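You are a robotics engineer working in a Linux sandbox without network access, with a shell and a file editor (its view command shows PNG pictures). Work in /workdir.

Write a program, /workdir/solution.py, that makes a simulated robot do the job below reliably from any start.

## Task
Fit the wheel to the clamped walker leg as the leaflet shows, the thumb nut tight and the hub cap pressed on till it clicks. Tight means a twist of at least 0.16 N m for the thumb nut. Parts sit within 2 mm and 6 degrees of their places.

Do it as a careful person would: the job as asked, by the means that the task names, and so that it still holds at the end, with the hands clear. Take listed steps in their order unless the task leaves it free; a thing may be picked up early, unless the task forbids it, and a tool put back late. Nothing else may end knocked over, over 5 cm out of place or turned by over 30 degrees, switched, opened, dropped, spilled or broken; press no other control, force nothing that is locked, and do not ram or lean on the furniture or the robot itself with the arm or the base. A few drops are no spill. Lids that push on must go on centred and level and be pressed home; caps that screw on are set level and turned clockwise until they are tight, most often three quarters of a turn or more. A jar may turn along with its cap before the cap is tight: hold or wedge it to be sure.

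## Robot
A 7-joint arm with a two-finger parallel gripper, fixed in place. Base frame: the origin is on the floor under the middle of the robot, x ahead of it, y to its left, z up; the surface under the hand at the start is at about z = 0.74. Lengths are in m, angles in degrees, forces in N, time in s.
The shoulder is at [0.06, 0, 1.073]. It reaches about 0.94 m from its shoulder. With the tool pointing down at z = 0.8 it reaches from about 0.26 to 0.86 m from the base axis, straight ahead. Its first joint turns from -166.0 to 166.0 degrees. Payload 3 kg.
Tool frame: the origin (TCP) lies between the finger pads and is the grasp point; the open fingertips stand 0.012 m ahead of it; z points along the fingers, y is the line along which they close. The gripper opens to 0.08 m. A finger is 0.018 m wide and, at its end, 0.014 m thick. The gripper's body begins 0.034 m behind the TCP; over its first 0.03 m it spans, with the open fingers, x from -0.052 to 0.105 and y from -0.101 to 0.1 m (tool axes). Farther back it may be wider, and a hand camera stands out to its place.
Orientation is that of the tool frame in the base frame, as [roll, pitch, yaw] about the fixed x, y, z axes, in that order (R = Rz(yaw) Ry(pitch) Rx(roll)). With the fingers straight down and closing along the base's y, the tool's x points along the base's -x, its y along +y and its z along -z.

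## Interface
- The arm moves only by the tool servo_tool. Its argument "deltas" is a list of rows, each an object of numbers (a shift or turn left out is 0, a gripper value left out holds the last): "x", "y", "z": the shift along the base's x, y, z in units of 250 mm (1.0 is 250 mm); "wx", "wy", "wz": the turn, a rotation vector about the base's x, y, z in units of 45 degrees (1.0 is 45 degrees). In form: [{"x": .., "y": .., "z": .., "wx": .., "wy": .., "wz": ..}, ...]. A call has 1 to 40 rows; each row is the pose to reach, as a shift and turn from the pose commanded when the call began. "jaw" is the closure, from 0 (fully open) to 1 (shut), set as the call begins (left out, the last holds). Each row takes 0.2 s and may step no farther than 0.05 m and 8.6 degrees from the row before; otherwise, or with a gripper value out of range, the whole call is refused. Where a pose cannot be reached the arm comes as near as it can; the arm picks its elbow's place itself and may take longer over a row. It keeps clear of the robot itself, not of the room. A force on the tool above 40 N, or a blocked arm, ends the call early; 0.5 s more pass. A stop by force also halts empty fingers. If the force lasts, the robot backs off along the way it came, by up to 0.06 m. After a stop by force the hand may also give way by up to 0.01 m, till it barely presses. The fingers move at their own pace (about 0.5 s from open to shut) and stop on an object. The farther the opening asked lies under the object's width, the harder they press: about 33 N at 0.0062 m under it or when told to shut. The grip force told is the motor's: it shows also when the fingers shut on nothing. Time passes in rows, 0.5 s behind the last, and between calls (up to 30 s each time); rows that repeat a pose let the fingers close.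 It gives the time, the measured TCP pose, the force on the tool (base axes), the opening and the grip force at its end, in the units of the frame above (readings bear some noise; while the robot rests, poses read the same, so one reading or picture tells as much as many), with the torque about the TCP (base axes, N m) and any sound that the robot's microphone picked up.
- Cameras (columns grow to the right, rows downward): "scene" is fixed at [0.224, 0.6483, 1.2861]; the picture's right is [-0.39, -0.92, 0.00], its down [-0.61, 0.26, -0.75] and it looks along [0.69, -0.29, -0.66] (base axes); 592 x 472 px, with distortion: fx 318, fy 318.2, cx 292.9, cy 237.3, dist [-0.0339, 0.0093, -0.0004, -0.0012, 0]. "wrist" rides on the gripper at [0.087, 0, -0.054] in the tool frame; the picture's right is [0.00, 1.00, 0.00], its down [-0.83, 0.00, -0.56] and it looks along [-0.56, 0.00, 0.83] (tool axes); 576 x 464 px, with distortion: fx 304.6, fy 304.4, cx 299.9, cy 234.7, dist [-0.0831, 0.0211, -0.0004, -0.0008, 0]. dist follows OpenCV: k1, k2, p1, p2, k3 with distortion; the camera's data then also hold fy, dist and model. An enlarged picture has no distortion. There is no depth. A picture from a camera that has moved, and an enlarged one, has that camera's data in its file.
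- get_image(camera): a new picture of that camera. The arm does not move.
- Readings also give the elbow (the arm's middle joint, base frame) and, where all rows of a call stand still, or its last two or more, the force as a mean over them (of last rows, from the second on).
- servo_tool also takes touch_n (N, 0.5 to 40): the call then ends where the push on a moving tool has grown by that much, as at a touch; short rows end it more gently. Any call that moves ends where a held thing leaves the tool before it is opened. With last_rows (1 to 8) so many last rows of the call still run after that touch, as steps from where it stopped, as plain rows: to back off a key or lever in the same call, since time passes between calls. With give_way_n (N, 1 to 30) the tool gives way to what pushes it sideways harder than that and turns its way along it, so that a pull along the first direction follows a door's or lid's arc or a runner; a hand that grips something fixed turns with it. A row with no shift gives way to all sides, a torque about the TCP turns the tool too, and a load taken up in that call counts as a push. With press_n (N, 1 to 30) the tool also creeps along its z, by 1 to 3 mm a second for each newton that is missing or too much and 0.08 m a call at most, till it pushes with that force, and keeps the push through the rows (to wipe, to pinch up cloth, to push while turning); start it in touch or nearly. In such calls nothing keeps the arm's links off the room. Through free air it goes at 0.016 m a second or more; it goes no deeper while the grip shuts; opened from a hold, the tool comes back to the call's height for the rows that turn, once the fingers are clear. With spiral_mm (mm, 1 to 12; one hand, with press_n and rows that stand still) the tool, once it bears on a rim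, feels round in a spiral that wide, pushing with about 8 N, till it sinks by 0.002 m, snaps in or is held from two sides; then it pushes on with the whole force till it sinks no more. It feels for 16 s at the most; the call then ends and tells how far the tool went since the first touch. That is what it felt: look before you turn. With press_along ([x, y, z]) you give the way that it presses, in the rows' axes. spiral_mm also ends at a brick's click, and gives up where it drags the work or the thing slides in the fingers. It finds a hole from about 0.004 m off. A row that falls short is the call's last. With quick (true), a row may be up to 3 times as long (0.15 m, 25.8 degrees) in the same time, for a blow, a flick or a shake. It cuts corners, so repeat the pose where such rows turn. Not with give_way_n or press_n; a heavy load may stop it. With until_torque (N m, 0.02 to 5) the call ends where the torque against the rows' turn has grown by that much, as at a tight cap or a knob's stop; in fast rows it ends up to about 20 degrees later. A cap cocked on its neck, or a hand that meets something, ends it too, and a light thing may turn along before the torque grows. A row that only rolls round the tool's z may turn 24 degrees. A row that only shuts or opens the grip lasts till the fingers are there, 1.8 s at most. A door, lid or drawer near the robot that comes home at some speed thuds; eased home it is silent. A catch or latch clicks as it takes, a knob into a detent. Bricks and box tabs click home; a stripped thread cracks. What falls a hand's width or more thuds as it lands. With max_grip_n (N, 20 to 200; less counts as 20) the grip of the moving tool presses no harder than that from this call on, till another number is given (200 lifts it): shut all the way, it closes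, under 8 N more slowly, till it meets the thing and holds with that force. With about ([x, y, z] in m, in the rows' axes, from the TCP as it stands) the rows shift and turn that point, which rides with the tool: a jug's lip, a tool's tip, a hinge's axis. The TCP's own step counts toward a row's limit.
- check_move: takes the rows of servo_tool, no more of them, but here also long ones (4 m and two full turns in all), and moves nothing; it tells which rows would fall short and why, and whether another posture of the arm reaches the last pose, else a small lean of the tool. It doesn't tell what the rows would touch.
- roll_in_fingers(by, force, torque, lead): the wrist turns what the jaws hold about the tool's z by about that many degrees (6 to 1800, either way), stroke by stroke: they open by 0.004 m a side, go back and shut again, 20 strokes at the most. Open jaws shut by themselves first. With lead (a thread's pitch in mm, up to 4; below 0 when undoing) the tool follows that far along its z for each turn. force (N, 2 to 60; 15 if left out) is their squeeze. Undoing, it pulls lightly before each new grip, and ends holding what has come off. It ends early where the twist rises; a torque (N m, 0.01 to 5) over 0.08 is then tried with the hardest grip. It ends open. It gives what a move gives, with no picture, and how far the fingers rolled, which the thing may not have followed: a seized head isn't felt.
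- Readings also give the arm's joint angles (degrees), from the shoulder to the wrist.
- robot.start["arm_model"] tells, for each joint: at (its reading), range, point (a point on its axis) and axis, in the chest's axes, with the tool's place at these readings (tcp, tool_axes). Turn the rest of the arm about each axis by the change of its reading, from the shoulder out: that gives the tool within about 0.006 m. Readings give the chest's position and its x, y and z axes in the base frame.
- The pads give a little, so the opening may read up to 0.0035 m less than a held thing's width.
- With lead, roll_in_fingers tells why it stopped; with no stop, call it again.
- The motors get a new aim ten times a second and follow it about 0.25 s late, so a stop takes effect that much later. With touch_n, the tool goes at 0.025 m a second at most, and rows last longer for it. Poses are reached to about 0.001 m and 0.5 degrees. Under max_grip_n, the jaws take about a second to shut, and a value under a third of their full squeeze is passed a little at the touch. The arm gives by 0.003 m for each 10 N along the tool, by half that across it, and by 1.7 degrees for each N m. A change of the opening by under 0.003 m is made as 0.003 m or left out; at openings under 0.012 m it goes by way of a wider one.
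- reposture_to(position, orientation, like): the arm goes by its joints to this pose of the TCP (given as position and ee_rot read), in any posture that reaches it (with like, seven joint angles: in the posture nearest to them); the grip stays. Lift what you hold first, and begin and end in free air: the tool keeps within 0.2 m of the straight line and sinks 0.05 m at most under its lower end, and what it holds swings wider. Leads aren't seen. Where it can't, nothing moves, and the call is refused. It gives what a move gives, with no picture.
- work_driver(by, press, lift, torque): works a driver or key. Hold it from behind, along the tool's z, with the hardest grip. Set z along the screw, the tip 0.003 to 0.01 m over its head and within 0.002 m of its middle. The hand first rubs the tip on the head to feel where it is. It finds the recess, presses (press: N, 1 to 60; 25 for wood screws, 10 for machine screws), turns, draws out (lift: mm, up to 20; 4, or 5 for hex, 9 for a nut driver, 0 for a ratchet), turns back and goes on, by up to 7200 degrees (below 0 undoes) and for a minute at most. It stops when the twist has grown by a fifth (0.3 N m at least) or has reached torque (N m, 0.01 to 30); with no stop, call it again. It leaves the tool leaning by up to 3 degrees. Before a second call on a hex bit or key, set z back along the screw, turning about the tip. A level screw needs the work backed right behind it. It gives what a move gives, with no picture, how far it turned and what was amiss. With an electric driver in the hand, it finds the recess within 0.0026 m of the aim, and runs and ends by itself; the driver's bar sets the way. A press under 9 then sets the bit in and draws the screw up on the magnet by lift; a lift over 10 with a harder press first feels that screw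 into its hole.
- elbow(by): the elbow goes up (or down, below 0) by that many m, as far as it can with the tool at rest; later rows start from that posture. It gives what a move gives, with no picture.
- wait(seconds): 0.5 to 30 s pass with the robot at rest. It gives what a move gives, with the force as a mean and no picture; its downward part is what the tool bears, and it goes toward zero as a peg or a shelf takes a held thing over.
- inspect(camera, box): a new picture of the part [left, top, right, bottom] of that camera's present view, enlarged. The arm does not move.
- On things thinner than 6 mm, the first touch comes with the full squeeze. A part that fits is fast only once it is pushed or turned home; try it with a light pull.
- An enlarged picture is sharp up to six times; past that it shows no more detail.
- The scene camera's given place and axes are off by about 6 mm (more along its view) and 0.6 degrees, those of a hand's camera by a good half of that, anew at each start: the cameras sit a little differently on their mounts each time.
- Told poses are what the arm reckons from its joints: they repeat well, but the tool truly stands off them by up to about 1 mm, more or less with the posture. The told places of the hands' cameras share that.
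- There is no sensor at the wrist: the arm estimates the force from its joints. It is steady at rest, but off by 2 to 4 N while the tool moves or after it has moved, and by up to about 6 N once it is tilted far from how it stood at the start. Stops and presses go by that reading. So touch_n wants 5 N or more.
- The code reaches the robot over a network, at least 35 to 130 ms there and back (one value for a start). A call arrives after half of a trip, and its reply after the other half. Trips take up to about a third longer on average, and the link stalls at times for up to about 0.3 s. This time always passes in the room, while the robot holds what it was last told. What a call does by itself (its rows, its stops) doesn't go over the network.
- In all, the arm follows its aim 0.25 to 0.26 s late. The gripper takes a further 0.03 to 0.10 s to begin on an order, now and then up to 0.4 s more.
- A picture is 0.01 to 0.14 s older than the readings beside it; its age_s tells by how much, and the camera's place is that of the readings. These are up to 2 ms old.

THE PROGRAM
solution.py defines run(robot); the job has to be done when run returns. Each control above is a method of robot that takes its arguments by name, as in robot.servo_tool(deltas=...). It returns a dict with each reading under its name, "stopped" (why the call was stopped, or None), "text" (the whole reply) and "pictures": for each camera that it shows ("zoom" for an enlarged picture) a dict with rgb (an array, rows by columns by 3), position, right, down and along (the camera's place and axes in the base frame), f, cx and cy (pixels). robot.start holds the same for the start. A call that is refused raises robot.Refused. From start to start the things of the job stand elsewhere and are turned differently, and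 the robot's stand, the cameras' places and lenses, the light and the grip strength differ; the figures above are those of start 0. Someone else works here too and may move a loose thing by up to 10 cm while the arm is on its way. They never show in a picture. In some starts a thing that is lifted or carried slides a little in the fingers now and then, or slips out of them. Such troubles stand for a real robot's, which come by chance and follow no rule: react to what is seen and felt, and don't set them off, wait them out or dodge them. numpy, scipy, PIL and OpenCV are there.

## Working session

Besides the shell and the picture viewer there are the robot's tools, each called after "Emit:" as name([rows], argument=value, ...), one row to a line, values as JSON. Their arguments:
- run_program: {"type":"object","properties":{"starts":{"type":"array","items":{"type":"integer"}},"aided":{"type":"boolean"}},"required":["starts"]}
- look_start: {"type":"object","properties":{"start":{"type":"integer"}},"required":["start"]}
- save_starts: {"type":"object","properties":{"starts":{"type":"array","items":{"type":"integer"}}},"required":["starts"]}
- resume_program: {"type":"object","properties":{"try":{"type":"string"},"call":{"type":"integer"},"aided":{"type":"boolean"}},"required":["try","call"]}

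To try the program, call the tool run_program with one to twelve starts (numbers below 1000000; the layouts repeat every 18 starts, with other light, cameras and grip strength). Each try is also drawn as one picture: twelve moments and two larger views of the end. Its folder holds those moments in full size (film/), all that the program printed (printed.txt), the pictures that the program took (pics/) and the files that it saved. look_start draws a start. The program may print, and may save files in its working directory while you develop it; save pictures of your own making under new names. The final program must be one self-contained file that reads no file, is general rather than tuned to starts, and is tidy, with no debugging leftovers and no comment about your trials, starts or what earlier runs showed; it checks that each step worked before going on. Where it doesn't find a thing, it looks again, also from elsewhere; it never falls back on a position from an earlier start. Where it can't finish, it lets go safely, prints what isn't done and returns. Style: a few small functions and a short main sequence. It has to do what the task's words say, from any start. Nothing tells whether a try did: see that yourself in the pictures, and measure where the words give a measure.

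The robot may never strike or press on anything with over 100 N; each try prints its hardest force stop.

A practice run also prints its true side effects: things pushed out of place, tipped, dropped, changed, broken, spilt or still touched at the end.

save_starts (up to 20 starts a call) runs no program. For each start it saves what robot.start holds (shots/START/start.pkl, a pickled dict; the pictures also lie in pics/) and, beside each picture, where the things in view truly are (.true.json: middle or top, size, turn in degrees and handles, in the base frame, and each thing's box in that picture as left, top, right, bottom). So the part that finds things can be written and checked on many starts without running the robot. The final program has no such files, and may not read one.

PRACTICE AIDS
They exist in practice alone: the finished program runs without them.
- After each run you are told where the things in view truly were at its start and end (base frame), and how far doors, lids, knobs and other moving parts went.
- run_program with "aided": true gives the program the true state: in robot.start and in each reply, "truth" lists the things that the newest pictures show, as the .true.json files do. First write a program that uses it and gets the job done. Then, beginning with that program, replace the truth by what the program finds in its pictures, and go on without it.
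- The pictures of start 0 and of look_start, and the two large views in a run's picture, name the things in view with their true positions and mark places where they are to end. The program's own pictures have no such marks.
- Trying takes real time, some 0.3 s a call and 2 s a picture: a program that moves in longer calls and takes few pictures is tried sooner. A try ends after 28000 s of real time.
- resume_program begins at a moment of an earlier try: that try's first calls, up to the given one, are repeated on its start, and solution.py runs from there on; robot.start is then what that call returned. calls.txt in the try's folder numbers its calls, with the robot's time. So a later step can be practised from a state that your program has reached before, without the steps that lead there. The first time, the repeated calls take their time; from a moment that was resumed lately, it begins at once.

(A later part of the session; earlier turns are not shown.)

```bash
cd /workdir && ls -la . src runs && cat src/a_head.py src/b_vision.py
```

```text
.:
total 100
drwxr-xr-x  7 agent agent  4096 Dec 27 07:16 .
drwxr-xr-x 22 root  root   4096 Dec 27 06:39 ..
-rw-r--r--  1 agent agent  1991 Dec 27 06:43 base.py
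-rw-r--r--  1 agent agent  2292 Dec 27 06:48 cal1.py
-rw-r--r--  1 agent agent  3100 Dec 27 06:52 exp_base.py
-rw-r--r--  1 agent agent  1009 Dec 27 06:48 geo.py
-rw-r--r--  1 agent agent  1241 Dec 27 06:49 geo2.py
-rw-r--r--  1 agent agent   822 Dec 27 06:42 lay.py
-rw-r--r--  1 agent agent   624 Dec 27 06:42 mont.py
-rw-r--r--  1 agent agent   176 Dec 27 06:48 mount0.npy
drwxr-xr-x  2 agent agent  4096 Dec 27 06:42 pics
drwxr-xr-x 13 agent agent  4096 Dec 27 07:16 runs
drwxr-xr-x 20 agent agent  4096 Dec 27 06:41 shots
-rw-r--r--  1 agent agent   277 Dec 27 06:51 show.py
-rw-r--r--  1 agent agent 30224 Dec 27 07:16 solution.py
drwxr-xr-x  2 agent agent  4096 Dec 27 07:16 src
drwxr-xr-x  3 agent agent  4096 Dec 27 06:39 start0
-rw-r--r--  1 agent agent  2646 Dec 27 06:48 vis.py

runs:
total 52
drwxr-xr-x 13 agent agent 4096 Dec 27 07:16 .
drwxr-xr-x  7 agent agent 4096 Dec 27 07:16 ..
drwxr-xr-x  4 agent agent 4096 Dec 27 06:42 002_start0
drwxr-xr-x  4 agent agent 4096 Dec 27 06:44 003_start0
drwxr-xr-x  4 agent agent 4096 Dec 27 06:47 004_start0
drwxr-xr-x  4 agent agent 4096 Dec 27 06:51 005_start0
drwxr-xr-x  4 agent agent 4096 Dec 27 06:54 006_start0
drwxr-xr-x  4 agent agent 4096 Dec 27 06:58 007_start0
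drwxr-xr-x  4 agent agent 4096 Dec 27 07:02 008_start0
drwxr-xr-x  4 agent agent 4096 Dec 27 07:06 009_start0
drwxr-xr-x  4 agent agent 4096 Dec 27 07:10 010_start0
drwxr-xr-x  4 agent agent 4096 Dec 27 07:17 011_start0
drwxr-xr-x  4 agent agent 4096 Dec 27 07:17 011_start5

src:
total 52
drwxr-xr-x 2 agent agent 4096 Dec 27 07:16 .
drwxr-xr-x 7 agent agent 4096 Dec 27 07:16 ..
-rw-r--r-- 1 agent agent 4827 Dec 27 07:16 a_head.py
-rw-r--r-- 1 agent agent 9900 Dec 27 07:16 b_vision.py
-rw-r--r-- 1 agent agent 6691 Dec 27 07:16 c_arm.py
-rw-r--r-- 1 agent agent 7346 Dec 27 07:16 d_bench.py
-rw-r--r-- 1 agent agent  704 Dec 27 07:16 dev.py
-rw-r--r-- 1 agent agent  756 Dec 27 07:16 z_collect.py
"""Fit a wheel to the clamped walker leg, in the leaflet's order.

Sleeve, bearing, wheel, bearing, washer, thumb nut and hub cap go on the upright
axle. All of them are round, so each is found by fitting its circles in enlarged
pictures of the hand camera: where it lies, how it sits in the fingers and where
it has come to rest. Lengths are in m and angles in degrees.
"""
from collections import namedtuple

import cv2
import numpy as np
from numpy.linalg import norm
from scipy.optimize import least_squares
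from scipy.spatial.transform import Rotation

UP = np.array([0.0, 0.0, 1.0])
MM = 0.001

# ---------------------------------------------------------------- the kit

# A round edge: its radius, its depth under the part's top face, and whether
# only the half towards the camera shows.
Ring = namedtuple("Ring", "radius depth near", defaults=(0.0, False))
# A part's place is the middle of its top face. "band" is a ring of that face
# with the given colour, "grip" the height of the TCP over it when gripping.
Part = namedtuple("Part", "name width radius height grip colour band rings")

SLEEVE = Part("spacer sleeve", 19 * MM, 9.5 * MM, 14 * MM, 1 * MM, "black", (5.8 * MM, 8.6 * MM),
              (Ring(9.47 * MM), Ring(5.25 * MM), Ring(9.5 * MM, 13.8 * MM, True)))
BEARING = Part("bearing", 22 * MM, 11 * MM, 7 * MM, 6.5 * MM, "red", (7.2 * MM, 8.6 * MM),
               (Ring(9.43 * MM), Ring(6.27 * MM)))
WHEEL = Part("wheel", 36 * MM, 63.5 * MM, 34 * MM, 1.5 * MM, "grey", (22 * MM, 42 * MM),
             (Ring(18 * MM), Ring(12.6 * MM), Ring(51.8 * MM, 5.9 * MM), Ring(47.8 * MM, 5.9 * MM)))
WASHER = Part("washer", 24 * MM, 12 * MM, 2 * MM, 8 * MM, "brass", (5.5 * MM, 10.5 * MM),
              (Ring(11.96 * MM), Ring(4.43 * MM)))
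NUT = Part("thumb nut", 27 * MM, 13.5 * MM, 13 * MM, 2 * MM, "grey", (5.5 * MM, 11 * MM),
           (Ring(12.52 * MM), Ring(4.38 * MM)))
CAP = Part("hub cap", 35 * MM, 17.6 * MM, 11.2 * MM, 4.7 * MM, "red", (0.0, 14 * MM),
           (Ring(17.55 * MM), Ring(17.55 * MM, 11.2 * MM, True)))
LOOSE_PARTS = (SLEEVE, BEARING, WHEEL, WASHER, NUT, CAP)

# The leaflet's steps, each with the height of the part's place over the axle's tip.
Step = namedtuple("Step", "name part seat")
STEPS = (Step("spacer sleeve", SLEEVE, -49.2 * MM), Step("lower bearing", BEARING, -42.2 * MM),
         Step("wheel", WHEEL, -13.1 * MM), Step("upper bearing", BEARING, -11.3 * MM),
         Step("washer", WASHER, -9.3 * MM), Step("thumb nut", NUT, 3.7 * MM),
         Step("hub cap", CAP, 6.9 * MM))

AXLE_RINGS = (Ring(3.03 * MM), Ring(9.08 * MM, 63.3 * MM))  # the tip and the collar
AXLE_RADIUS = 4 * MM
AXLE_HEIGHT = 115 * MM             # of its tip over the board
PEG_HEIGHT = 7 * MM                # the bearings and the washer lie on pegs
BOARD_SIZE = np.array([0.54, 0.29])
BOARD_THICKNESS = 9 * MM
AXLE_ON_BOARD = np.array([0.02, -0.085])
# Plate, tube and clamps: (from, to) along the leg from the axle, half width, height.
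LEG_BOXES = ((-0.215, 0.035, 0.040, 0.012), (-0.250, 0.028, 0.014, 0.052),
             (-0.195, -0.080, 0.032, 0.063))
THREAD_PITCH_MM = 1.25
TIGHT_NM = 0.16

# ---------------------------------------------------------------- the hand

FINGERTIP = 12.4 * MM              # ahead of the TCP
PALM = 34 * MM                     # behind the TCP
# Body, rear bracket, camera and wrist as (low corner, high corner) in tool axes.
HAND_BOXES = (((-0.023, -0.102, -0.100), (0.023, 0.102, -0.034)),
              ((-0.053, -0.020, -0.090), (-0.023, 0.020, -0.044)),
              ((0.068, -0.016, -0.085), (0.106, 0.016, -0.046)),
              ((-0.050, -0.080, -0.140), (0.080, 0.050, -0.104)))
EASY_REACH = 0.775                 # from the first joint's axis, fingers down


class Stuck(Exception):
    """The job cannot go on."""


class Missed(Exception):
    """This attempt at a step failed; another may succeed."""


# ---------------------------------------------------------------- geometry

def unit(vector):
    return vector / norm(vector)


def heading(vector):
    return np.degrees(np.arctan2(vector[1], vector[0]))


def wrapped(angle):
    return (angle + 180) % 360 - 180


def turn(axis, angle):
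    return Rotation.from_rotvec(np.asarray(axis) * angle, degrees=True).as_matrix()


def tilt_of(axis):
    return np.degrees(np.arccos(np.clip(axis[2], -1, 1)))


def frame_on(axis):
    """The least rotation that takes the vertical to this axis."""
    normal = np.cross(UP, axis)
    return turn(unit(normal), tilt_of(axis)) if norm(normal) > 1e-9 else np.eye(3)


def pointing_down(yaw, lean=0.0):
    """Tool axes with the camera looking along yaw and the wrist leant to the camera's side."""
    return turn(UP, yaw) @ turn([0, 1, 0], -lean) @ np.diag([-1.0, 1.0, -1.0])


def at_height(point, z):
    return np.array([point[0], point[1], z])


# ---------------------------------------------------------------- pictures

Sighting = namedtuple("Sighting", "centre axis quality")


def camera_pose(picture):
    axes = np.column_stack([picture["right"], picture["down"], picture["along"]])
    return np.array(picture["position"], float), Rotation.from_matrix(axes).as_matrix()


class View:
    """A picture with its lens and the camera's place and axes."""

    def __init__(self, picture, place, axes):
        self.rgb = picture["rgb"]
        self.place, self.axes = place, axes
        self.focal = np.array([picture["f"], picture.get("fy", picture["f"])])
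        self.middle = np.array([picture["cx"], picture["cy"]])
        self.distortion = np.array(picture.get("dist", np.zeros(5)), float)

    def pixels(self, points):
        """Where points fall in the picture; far outside if they are beside or behind it."""
        local = (points - self.place) @ self.axes
        flat = local[..., :2] / np.maximum(local[..., 2:], 1e-6)
        x, y = flat[..., :1], flat[..., 1:]
        r2 = np.minimum(x * x + y * y, 3.0)
        k1, k2, p1, p2, k3 = self.distortion
        skew = np.concatenate([2 * p1 * x * y + p2 * (r2 + 2 * x * x),
                               2 * p2 * x * y + p1 * (r2 + 2 * y * y)], -1)
        bent = flat * (1 + r2 * (k1 + r2 * (k2 + r2 * k3))) + skew
        return np.where(r2 < 3.0, bent * self.focal + self.middle, -1e3)

    def on_plane(self, pixels, point, normal):
        """Where pixels of an enlarged (undistorted) picture meet a plane."""
        rays = np.column_stack([(pixels - self.middle) / self.focal, np.ones(len(pixels))]) @ self.axes.T
        return self.place + rays * ((point - self.place) @ normal / (rays @ normal))[:, None]

    def colours(self, points):
        """The colours at a grid of points, NaN outside the picture."""
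        pixels = self.pixels(points).astype(np.float32)
        rgb = self.rgb.astype(np.float32)
        steps = norm(np.diff(pixels[len(pixels) // 2], axis=0), axis=-1)
        blur = 0.35 * float(np.clip(np.median(steps), 2.0, 10.0))
        return cv2.remap(cv2.GaussianBlur(rgb, (0, 0), blur), pixels[..., 0], pixels[..., 1],
                         cv2.INTER_LINEAR, borderValue=(np.nan,) * 3)


def plane_grid(centre, frame, half, step):
    """A grid of points on the plane through centre that the frame's x and y span."""
    nx, ny = np.round(np.broadcast_to(half, 2) / step).astype(int)
    x, y = np.meshgrid(np.arange(-nx, nx + 1) * step, np.arange(-ny, ny + 1) * step)
    return centre + x[..., None] * frame[:, 0] + y[..., None] * frame[:, 1]


def mosaic(views, points):
    """The colours at a grid of points, each from the first view that shows it."""
    colours = views[0].colours(points)
    for view in views[1:]:
        colours = np.where(np.isnan(colours), view.colours(points), colours)
    return colours


def greenness(rgb):
    return np.nan_to_num((rgb[..., 1] - np.maximum(rgb[..., 0], rgb[..., 2])) / (rgb[..., 1] + 15))


def blueness(rgb):
    return np.nan_to_num((rgb[..., 2] - np.maximum(rgb[..., 0], rgb[..., 1])) / (rgb[..., 2] + 15))


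def band_colour(views, part, centre, axis):
    """The median colour of the part's coloured band, were it at this place."""
    angles = np.linspace(0, 2 * np.pi, 60, endpoint=False)
    spokes = np.column_stack([np.cos(angles), np.sin(angles)]) @ frame_on(axis)[:, :2].T
    points = centre + spokes[:, None] * np.linspace(*part.band, 12)[:, None]
    colours = mosaic(views, points).reshape(-1, 3)
    colours = colours[~np.isnan(colours[:, 0])]
    return np.median(colours, axis=0) if len(colours) else np.array([0.0, 255.0, 0.0])


def has_colour(part, rgb):
    red, green, blue = rgb + 8
    chroma = 1 - min(red, green, blue) / max(red, green, blue)
    return {"red": red > 1.4 * max(green, blue),
            "brass": 0.85 * green < red < 1.9 * green and (blue < 0.75 * green or green > 235),
            "grey": chroma < 0.35,
            "black": chroma < 0.4 and green < 130}[part.colour]


def edge_directions(colours):
    """Each pixel's edge direction as a doubled angle, of length 1 at a clear edge and 0 at none."""
    smooth = cv2.GaussianBlur(np.sqrt(colours + 4), (5, 5), 0.8)
    gy, gx = np.gradient(smooth, axis=(0, 1))
    xx, yy, xy = (gx * gx).sum(-1), (gy * gy).sum(-1), (gx * gy).sum(-1)
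    return [np.nan_to_num(f / (xx + yy + 0.03)) for f in (xx - yy, 2 * xy)]


def ring_match(directions, radius, towards=None):
    """How well a circle of this radius in pixels (or its half towards a side) fits round each pixel."""
    size = int(radius) + 3
    y, x = np.mgrid[-size:size + 1, -size:size + 1]
    weight = np.exp(-((np.hypot(x, y) - radius) / 0.9) ** 2)
    if towards is not None:
        weight = weight * (x * towards[0] + y * towards[1] > 0.3 * radius)
    angle = 2 * np.arctan2(y, x)
    return sum(cv2.filter2D(field, -1, (weight * wave / weight.sum()).astype(np.float32),
                            borderType=cv2.BORDER_CONSTANT)
               for field, wave in zip(directions, (np.cos(angle), np.sin(angle))))


def ring_scores(views, rings, centre, frame, half, step):
    """Places on a grid round centre, and how well the rings fit at each in views from one spot."""
    margin = int(max(ring.radius for ring in rings) / step) + 4
    grid = plane_grid(centre, frame, np.add(half, margin * step), step)
    towards = unit((views[0].place - centre) @ frame[:, :2])
    directions = {depth: edge_directions(mosaic(views, grid - depth * frame[:, 2]))
                  for depth in {ring.depth for ring in rings}}
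    scores = np.mean([ring_match(directions[ring.depth], ring.radius / step, towards if ring.near else None)
                      for ring in rings], axis=0)
    inner = np.s_[margin:-margin, margin:-margin]
    return grid[inner], scores[inner]


def peaks(places, scores, least, apart):
    """The local bests of a score map, best first, as (score, place)."""
    best = (scores >= cv2.dilate(scores, np.ones((apart, apart)))) & (scores > least)
    return sorted(zip(scores[best], places[best]), key=lambda peak: -peak[0])


def ring_edges(view, ring, centre, axis, window, axle=None):
    """The pixels of the strongest edge within a window along a ring, and how many were sought."""
    angles = np.linspace(0, 2 * np.pi, 90, endpoint=False)
    spokes = np.column_stack([np.cos(angles), np.sin(angles)]) @ frame_on(axis)[:, :2].T
    middle = centre - ring.depth * axis
    towards = view.place - middle
    towards = unit(towards - (towards @ axis) * axis)
    shown = spokes @ towards > 0.3 if ring.near else np.ones(len(spokes), bool)
    if axle is not None and middle[2] < axle[2] - MM:
        aside = np.abs(spokes @ np.cross(axis, towards)) * ring.radius
        shown &= (spokes @ towards > 0) | (aside > 1.6 * AXLE_RADIUS)
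    spokes = spokes[shown]
    offsets = np.linspace(-window, window, 25)
    colours = view.colours(middle + spokes[:, None] * (ring.radius + offsets)[:, None])
    slope = norm(np.gradient(np.sqrt(colours + 4), offsets, axis=1), axis=-1)
    inside = ~np.isnan(slope).any(1)
    spokes, slope = spokes[inside], slope[inside] + 1e-9
    weight = (slope / slope.max(1, keepdims=True)) ** 8
    radii = ring.radius + weight @ offsets / weight.sum(1)
    clear = (slope.max(1) * 2 * window > 0.35) & (np.abs(slope.argmax(1) - 12) < 11)
    return view.pixels(middle + spokes[clear] * radii[clear, None]), len(spokes)


def ring_misfit(view, ring, pixels, centre, axis):
    middle = centre - ring.depth * axis
    return norm(view.on_plane(pixels, middle, axis) - middle, axis=1) - ring.radius


def fit_rings(views, rings, centre, axis, leeway=(3 * MM, 3.0), axle=None):
    """Refine a rough place and axis, each loosely held within its leeway, to the rings' edges."""
    frame = frame_on(axis)
    pairs = [(view, ring) for view in views for ring in rings]
    fine = [max(0.1 * MM, 0.005 * ring.radius) for _, ring in pairs]

    def pose(x):
        return centre + x[:3] * leeway[0], unit(frame @ [*np.radians(x[3:] * leeway[1]), 1.0])

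    def misfits(x):
        return np.concatenate([ring_misfit(view, ring, pixels, *pose(x)) / scale
                               for (view, ring), (pixels, _), scale in zip(pairs, edges, fine)])

    x = np.zeros(5)
    for width in (7, 5, 4, 4):
        edges = [ring_edges(view, ring, *pose(x), width * scale, axle)
                 for (view, ring), scale in zip(pairs, fine)]
        x = least_squares(lambda x: np.r_[np.arcsinh(misfits(x) * 2) / 2, x], x, max_nfev=20).x
    sought = max(sum(count for _, count in edges), 60 * len(views))
    return Sighting(*pose(x), np.sum(np.abs(misfits(x)) < 1.0) / sought)


def find_part(view, part, guesses, half, axle=None):
    """The best fit of a part within half of any guessed (place, axis), or None."""
    step = np.clip(part.radius / 45, 0.25 * MM, 0.5 * MM)
    rough = []
    for centre, axis in guesses:
        found = peaks(*ring_scores([view], part.rings, centre, frame_on(axis), half, step), 0.15, 9)
        rough += [(score, place, axis) for score, place in found[:2]]
    rough.sort(key=lambda guess: -guess[0])
    fits = [fit_rings([view], part.rings, place, axis, axle=axle) for _, place, axis in rough[:3]]
    fits = [fit for fit in fits
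            if fit.quality > 0.4 and has_colour(part, band_colour([view], part, fit.centre, fit.axis))]
    return max(fits, key=lambda fit: fit.quality, default=None)


def spot_parts(views, part, centre, frame, half):
    """The places, likeliest first, where a part may lie on a level plane."""
    rings = [ring for ring in part.rings if not ring.near]
    step = 1 * MM if part is WHEEL else 0.6 * MM
    found = peaks(*ring_scores(views, rings, centre, frame, half, step), 0.3, 15)
    return [(score, place) for score, place in found[:30]
            if has_colour(part, band_colour(views, part, place, UP))]
```

```bash
cd /workdir && cat src/c_arm.py src/d_bench.py src/z_collect.py src/dev.py
```

```text
# ---------------------------------------------------------------- arm and camera

class Arm:
    """Moves the tool to poses in the base frame and keeps the latest readings."""

    def __init__(self, robot):
        self.robot = robot
        self.shoulder = np.add(robot.start["chest position"], robot.start["arm_model"]["point"][0])
        self.holding = None
        self.read(robot.start)
        self.aim_here()

    def read(self, reply):
        self.reply = reply
        self.place = np.array(reply["position"], float)
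        self.axes = Rotation.from_euler("xyz", reply["ee_rot"], degrees=True).as_matrix()
        self.force = np.array(reply["ft_force"], float)
        self.opening = reply["grip_width"]

    def aim_here(self):
        self.aim, self.aim_axes = self.place, self.axes

    def row(self, place, axes):
        rotation = Rotation.from_matrix(axes @ self.aim_axes.T).as_rotvec(degrees=True)
        values = np.r_[(place - self.aim) / 0.25, rotation / 45]
        return dict(zip(("x", "y", "z", "wx", "wy", "wz"), values.tolist()))

    def follow(self, poses, **options):
        """Run through poses; tells whether the tool got to the last one."""
        for first in range(0, len(poses), 16):
            batch = poses[first:first + 16]
            self.read(self.robot.servo_tool(deltas=[self.row(*pose) for pose in batch], **options))
            self.aim, self.aim_axes = batch[-1]
            cut_short = self.reply["stopped"] or "short by" in self.reply["text"]
            if cut_short:
                self.aim_here()
            self.check_hold()
            if cut_short:
                return False
        return True

    def move(self, place, axes=None, step=0.035, rest=0, **options):
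        """Go straight to a pose in rows of this step, and rest there for some rows."""
        axes = self.aim_axes if axes is None else axes
        shift = place - self.aim
        rotation = Rotation.from_matrix(axes @ self.aim_axes.T).as_rotvec(degrees=True)
        count = int(max(norm(shift) / step, norm(rotation) / 8)) + 1
        shares = np.minimum(np.arange(1, count + rest + 1) / count, 1)
        return self.follow([(self.aim + shift * share, turn(rotation, share) @ self.aim_axes)
                            for share in shares], **options)

    def settle(self, place, axes=None):
        """Go to a pose in free air and take out what the arm misses it by."""
        axes = self.aim_axes if axes is None else axes
        self.move(place, axes, rest=2)
        for _ in range(2):
            skew = np.degrees(Rotation.from_matrix(axes @ self.axes.T).magnitude())
            if norm((place - self.place) * [1, 1, 0.5]) < 0.6 * MM and skew < 0.6:
                break
            self.aim_here()
            self.move(place, axes, rest=2)

    def lower(self, z, force, step=2 * MM):
        """Go straight down to this height or till the push grows by force; tells whether it got there."""
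        return self.move(at_height(self.aim, z), step=step, touch_n=force)

    def can_reach(self, *poses):
        reply = self.robot.check_move(deltas=[self.row(*pose) for pose in poses])
        return "would fall short" not in reply["text"]

    def within_reach(self, place):
        """The nearest place at this height that the arm reaches with ease."""
        out = (place - self.shoulder) * [1, 1, 0]
        return place - unit(out) * (norm(out) - np.clip(norm(out), 0.3, EASY_REACH))

    def open_to(self, width):
        self.holding = None
        self.read(self.robot.servo_tool(deltas=[{}] * 2, jaw=float(np.clip(1 - width / 0.08, 0, 1))))

    def grip(self, part):
        self.read(self.robot.servo_tool(deltas=[{}] * 3, jaw=1.0))
        self.holding = part
        self.check_hold()

    def check_hold(self):
        part = self.holding
        if part and not -4.5 * MM < self.opening - part.width < 2 * MM:
            self.holding = None
            raise Missed(f"the {part.name} is not in the fingers")


class Camera:
    """The hand camera, placed by the tool's pose and its own mount."""

    def __init__(self, arm):
        self.arm = arm
        self.lens = arm.robot.start["pictures"]["wrist"]
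        place, axes = camera_pose(self.lens)
        self.offset, self.tilt = (place - arm.place) @ arm.axes, arm.axes.T @ axes

    def view(self, picture):
        arm = self.arm
        return View(picture, arm.place + arm.axes @ self.offset, arm.axes @ self.tilt)

    def whole(self):
        return self.view(self.arm.robot.get_image(camera="wrist")["pictures"]["wrist"])

    def enlarged(self, middle, width):
        size = np.array(self.lens["rgb"].shape[1::-1])
        half = np.clip(width / size[0], 1 / 6, 0.95) * size / 2
        middle = np.clip(middle, half, size - half)
        box = np.round(np.r_[middle - half, middle + half]).astype(int).tolist()
        return self.view(self.arm.robot.inspect(camera="wrist", box=box)["pictures"]["zoom"])

    def close_up(self, point, radius):
        """An enlarged picture of what lies within a radius of a point."""
        view = self.view(self.lens)
        depth = max((point - view.place) @ view.axes[:, 2], 0.05)
        return self.enlarged(view.pixels(point), 2.3 * radius * view.focal[0] / depth)

    def tiles(self):
        """Enlarged pictures that cover the view above the fingers."""
        height, width = self.lens["rgb"].shape[:2]
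        return [self.enlarged(np.array([x * width, y * height]), 0.37 * width)
                for y in (0.18, 0.52) for x in (0.5, 0.18, 0.82)]

    def calibrate(self, views, poses, rings, centres):
        """Correct the mount so that views of level rings agree; gives their place and the misfit."""
        edges = [[ring_edges(view, ring, centre, UP, 0.4 * MM)[0] for ring in rings]
                 for view, centre in zip(views, centres)]
        centre = np.median(centres, axis=0)

        def mount(x):
            return self.offset + x[:3] * 3 * MM, self.tilt @ turn(x[3:6], 0.4)

        def misfits(x):
            offset, tilt = mount(x)
            parts = []
            for view, (place, axes), found in zip(views, poses, edges):
                view.place, view.axes = place + axes @ offset, axes @ tilt
                parts += [ring_misfit(view, ring, pixels, centre + x[6:] * MM, UP)
                          for ring, pixels in zip(rings, found)]
            return np.concatenate(parts)

        x = least_squares(lambda x: np.r_[misfits(x) / MM, x[:6]], np.zeros(9), loss="soft_l1").x
        misfit = np.percentile(np.abs(misfits(x)), 90)
        if misfit < 0.5 * MM:
            self.offset, self.tilt = mount(x)
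            return centre + x[6:] * MM
        return None


# ---------------------------------------------------------------- the bench

def board_outline(view, centre, half):
    """Middle, axes and size of the largest green patch; its y axis points away from the blue leg."""
    step = 2.5 * MM
    grid = plane_grid(centre, np.eye(3), half, step)
    colours = view.colours(grid)
    green = greenness(colours)
    least = max(0.1, 0.5 * np.median(green[green > 0.11])) if (green > 0.11).any() else 1
    mask = cv2.morphologyEx((green > least).astype(np.uint8), cv2.MORPH_OPEN, np.ones((3, 3)))
    count, labels, stats, _ = cv2.connectedComponentsWithStats(mask)
    if count < 2 or stats[1:, cv2.CC_STAT_AREA].max() * step ** 2 < 0.01:
        return None
    patch = grid[labels == 1 + stats[1:, cv2.CC_STAT_AREA].argmax()][:, :2]
    middle, size, angle = cv2.minAreaRect(patch.astype(np.float32))
    frame = turn(UP, angle if size[0] > size[1] else angle + 90)
    middle = at_height(middle, centre[2])
    local = (grid[blueness(colours) > 0.15] - middle) @ frame
    leg = local[(np.abs(local[:, :2]) < BOARD_SIZE / 2).all(1)]
    if len(leg) and np.median(leg[:, 1]) > 0:
        frame = frame @ turn(UP, 180)
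    return middle, frame, np.sort(size)[::-1] if len(leg) * step ** 2 > 0.003 else np.zeros(2)


class Bench:
    """What is known of the work place, and the looking that keeps it up to date."""

    def __init__(self, arm):
        self.arm, self.camera = arm, Camera(arm)
        self.board = np.array([0.0, 0.0, 0.74 + BOARD_THICKNESS])  # the middle of its top
        self.frame = np.eye(3)                                     # x along the leg, towards the axle
        self.axle = self.board + AXLE_HEIGHT * UP                  # its tip
        self.places = {part: [] for part in LOOSE_PARTS}           # last seen, likeliest first
        self.pegs = []
        self.fitted = []

    @property
    def yaw(self):
        """The yaw at which the camera looks across the board at the leg."""
        return heading(-self.frame[:, 1])

    @property
    def travel_height(self):
        return self.axle[2] + 0.05

    def travel(self, place, axes):
        """Go up, across above everything on the board, and down."""
        arm = self.arm
        if arm.place[2] < self.travel_height - 5 * MM:
            arm.move(at_height(arm.aim, self.travel_height), step=0.025)
        arm.move(at_height(place, max(place[2], self.travel_height)), axes, rest=1)
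        if place[2] < self.travel_height:
            arm.move(place, axes, step=0.025, rest=1)

    def hover(self, point, yaw, height, back=0.0, lean=0.0):
        """Bring the TCP this high over a point and back from it, to look at it."""
        place = point + height * UP - back * turn(UP, yaw)[:, 0]
        self.travel(self.arm.within_reach(place), pointing_down(yaw, lean))

    def yaw_within_range(self, place, yaw):
        """The nearest yaw that the wrist joint allows at a place."""
        outward = heading(place - self.arm.shoulder)
        return outward + np.clip(wrapped(yaw - outward), -95, 140)

    # -- the board

    def glimpse_board(self, views):
        for view in views:
            outline = board_outline(view, at_height(self.arm.shoulder, self.board[2]), 1.1)
            if outline:
                yield outline

    def find_board(self):
        pictures = self.arm.robot.start["pictures"].values()
        seen = list(self.glimpse_board(View(picture, *camera_pose(picture)) for picture in pictures))
        guesses = [middle for middle, _, size in sorted(seen, key=lambda outline: -outline[2].prod())]
        guesses += [at_height(self.arm.shoulder + 0.6 * turn(UP, angle)[:, 0], self.board[2])
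                    for angle in (45, 0, -45, -90, 0, 90)]
        for middle in guesses:
            yaw = heading(middle - self.arm.shoulder)
            for _ in range(3):
                self.hover(middle, self.yaw_within_range(middle, yaw), 0.36, back=0.11)
                outline = board_outline(self.camera.whole(), middle, 0.5)
                if outline is None:
                    break
                middle, frame, size = outline
                if np.abs(size - BOARD_SIZE).max() < 0.02:
                    self.board, self.frame = middle, frame
                    self.axle = middle + frame @ [*AXLE_ON_BOARD, AXLE_HEIGHT]
                    return
                yaw = yaw + wrapped(2 * (heading(frame[:, 1]) - yaw)) / 2
        raise Stuck("the kit board is not to be seen")

    # -- loose parts

    def survey(self, parts, along=0.0, across=0.0, swing=0.0):
        """Look down on the board, or on a spot beside its middle, and note where parts lie."""
        middle = self.board + self.frame @ [along, across, 0]
        self.hover(middle, self.yaw_within_range(middle, self.yaw + swing), 0.30, back=0.06)
        tiles = self.camera.tiles()
        for part in parts:
            rest = PEG_HEIGHT if part in (BEARING, WASHER) else 0.0
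            found = spot_parts(tiles, part, middle + (rest + part.height) * UP, self.frame, (0.32, 0.2))
            self.places[part] = [place for _, place in found if self.may_lie_at(part, place)][:3]

    def may_lie_at(self, part, place):
        return True

    # -- exact measures

    def calibrate_camera(self):
        """Look at a bearing from several sides to find how the camera sits, and the board's height."""
        arm, camera = self.arm, self.camera
        for attempt in range(4):
            if attempt or not self.places[BEARING]:
                self.survey([BEARING], along=-0.05 * attempt)
            for place in self.places[BEARING][:2]:
                views, poses, centres = [], [], []
                for swing, height, back, lean in ((0, 0.16, -0.06, 0), (0, 0.08, 0, 0), (-45, 0.08, 0, 0),
                                                  (0, 0.12, 0.06, 22), (90, 0.08, 0, 0)):
                    self.hover(place, self.yaw_within_range(place, self.yaw + swing), height, back, lean)
                    view = camera.close_up(place, 0.025)
                    seen = find_part(view, BEARING, [(place, UP)], 0.014)
                    if seen is None:
                        break
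                    place = seen.centre
                    views.append(view), poses.append((arm.place, arm.axes)), centres.append(place)
                else:
                    top = camera.calibrate(views, poses, BEARING.rings, centres)
                    if top is not None:
                        rise = top[2] - BEARING.height - PEG_HEIGHT - self.board[2]
                        self.board, self.axle = self.board + rise * UP, self.axle + rise * UP
                        return
        raise Stuck("no bearing is to be seen clearly")

    def find_axle(self):
        views = []
        for swing in (-40, 50, 0):
            self.hover(self.axle, self.yaw_within_range(self.axle, self.yaw + swing), 0.05)
            views.append(self.camera.close_up(self.axle - 0.03 * UP, 0.042))
        maps = [ring_scores([view], AXLE_RINGS, self.axle, np.eye(3), 0.015, 0.25 * MM) for view in views]
        found = peaks(maps[0][0], np.mean([scores for _, scores in maps], axis=0), 0.15, 9)
        fits = [fit_rings(views, AXLE_RINGS, place, UP, (2 * MM, 0.05), place) for _, place in found[:3]]
        print(found[:3], fits)
        self.axle = max(fits, key=lambda fit: fit.quality).centre


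def run(robot):
    arm = Arm(robot); bench = Bench(arm)
    bench.find_board(); print('board', bench.board, bench.yaw)
    TAG[0]='survey'; bench.survey(LOOSE_PARTS)
    for p in LOOSE_PARTS: print(p.name, np.round(bench.places[p],4).tolist())
    TAG[0]='calib'; o=bench.camera.offset; bench.calibrate_camera(); print('mount', o, bench.camera.offset, bench.board)
    TAG[0]='axle'; print(bench.axle); bench.find_axle(); print('axle', bench.axle)
    for p in LOOSE_PARTS:
        TAG[0]=p.name
        for place in bench.places[p][:1]:
            bench.hover(place, bench.yaw, 0.075)
            v=bench.camera.close_up(place, p.radius+0.014)
            print(p.name, find_part(v,p,[(place,UP)],0.012))
    print(robot.check_move(deltas=[{'z':0.1}]))


# ---- development logging
import pickle as _pk, time as _tm
np.set_printoptions(precision=4, suppress=True, linewidth=200)
TAG=['start']; _LOG=[]
_view0=Camera.view
def _view(self, picture):
    v=_view0(self,picture)
    if picture is not self.lens:
        _LOG.append(dict(tag=TAG[0],pic={k:(x if k!='rgb' else cv2.imencode('.png',x)[1]) for k,x in dict(picture).items()},place=v.place,axes=v.axes,p=self.arm.place,R=self.arm.axes,t=self.arm.reply['t']))
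    return v
Camera.view=_view
_run0=run
def run(robot):
    t=_tm.time()
    try: _run0(robot)
    finally:
        _pk.dump(_LOG,open('log.pkl','wb')); print('pictures',len(_LOG),'cpu',round(_tm.process_time(),1),'wall',round(_tm.time()-t))
```

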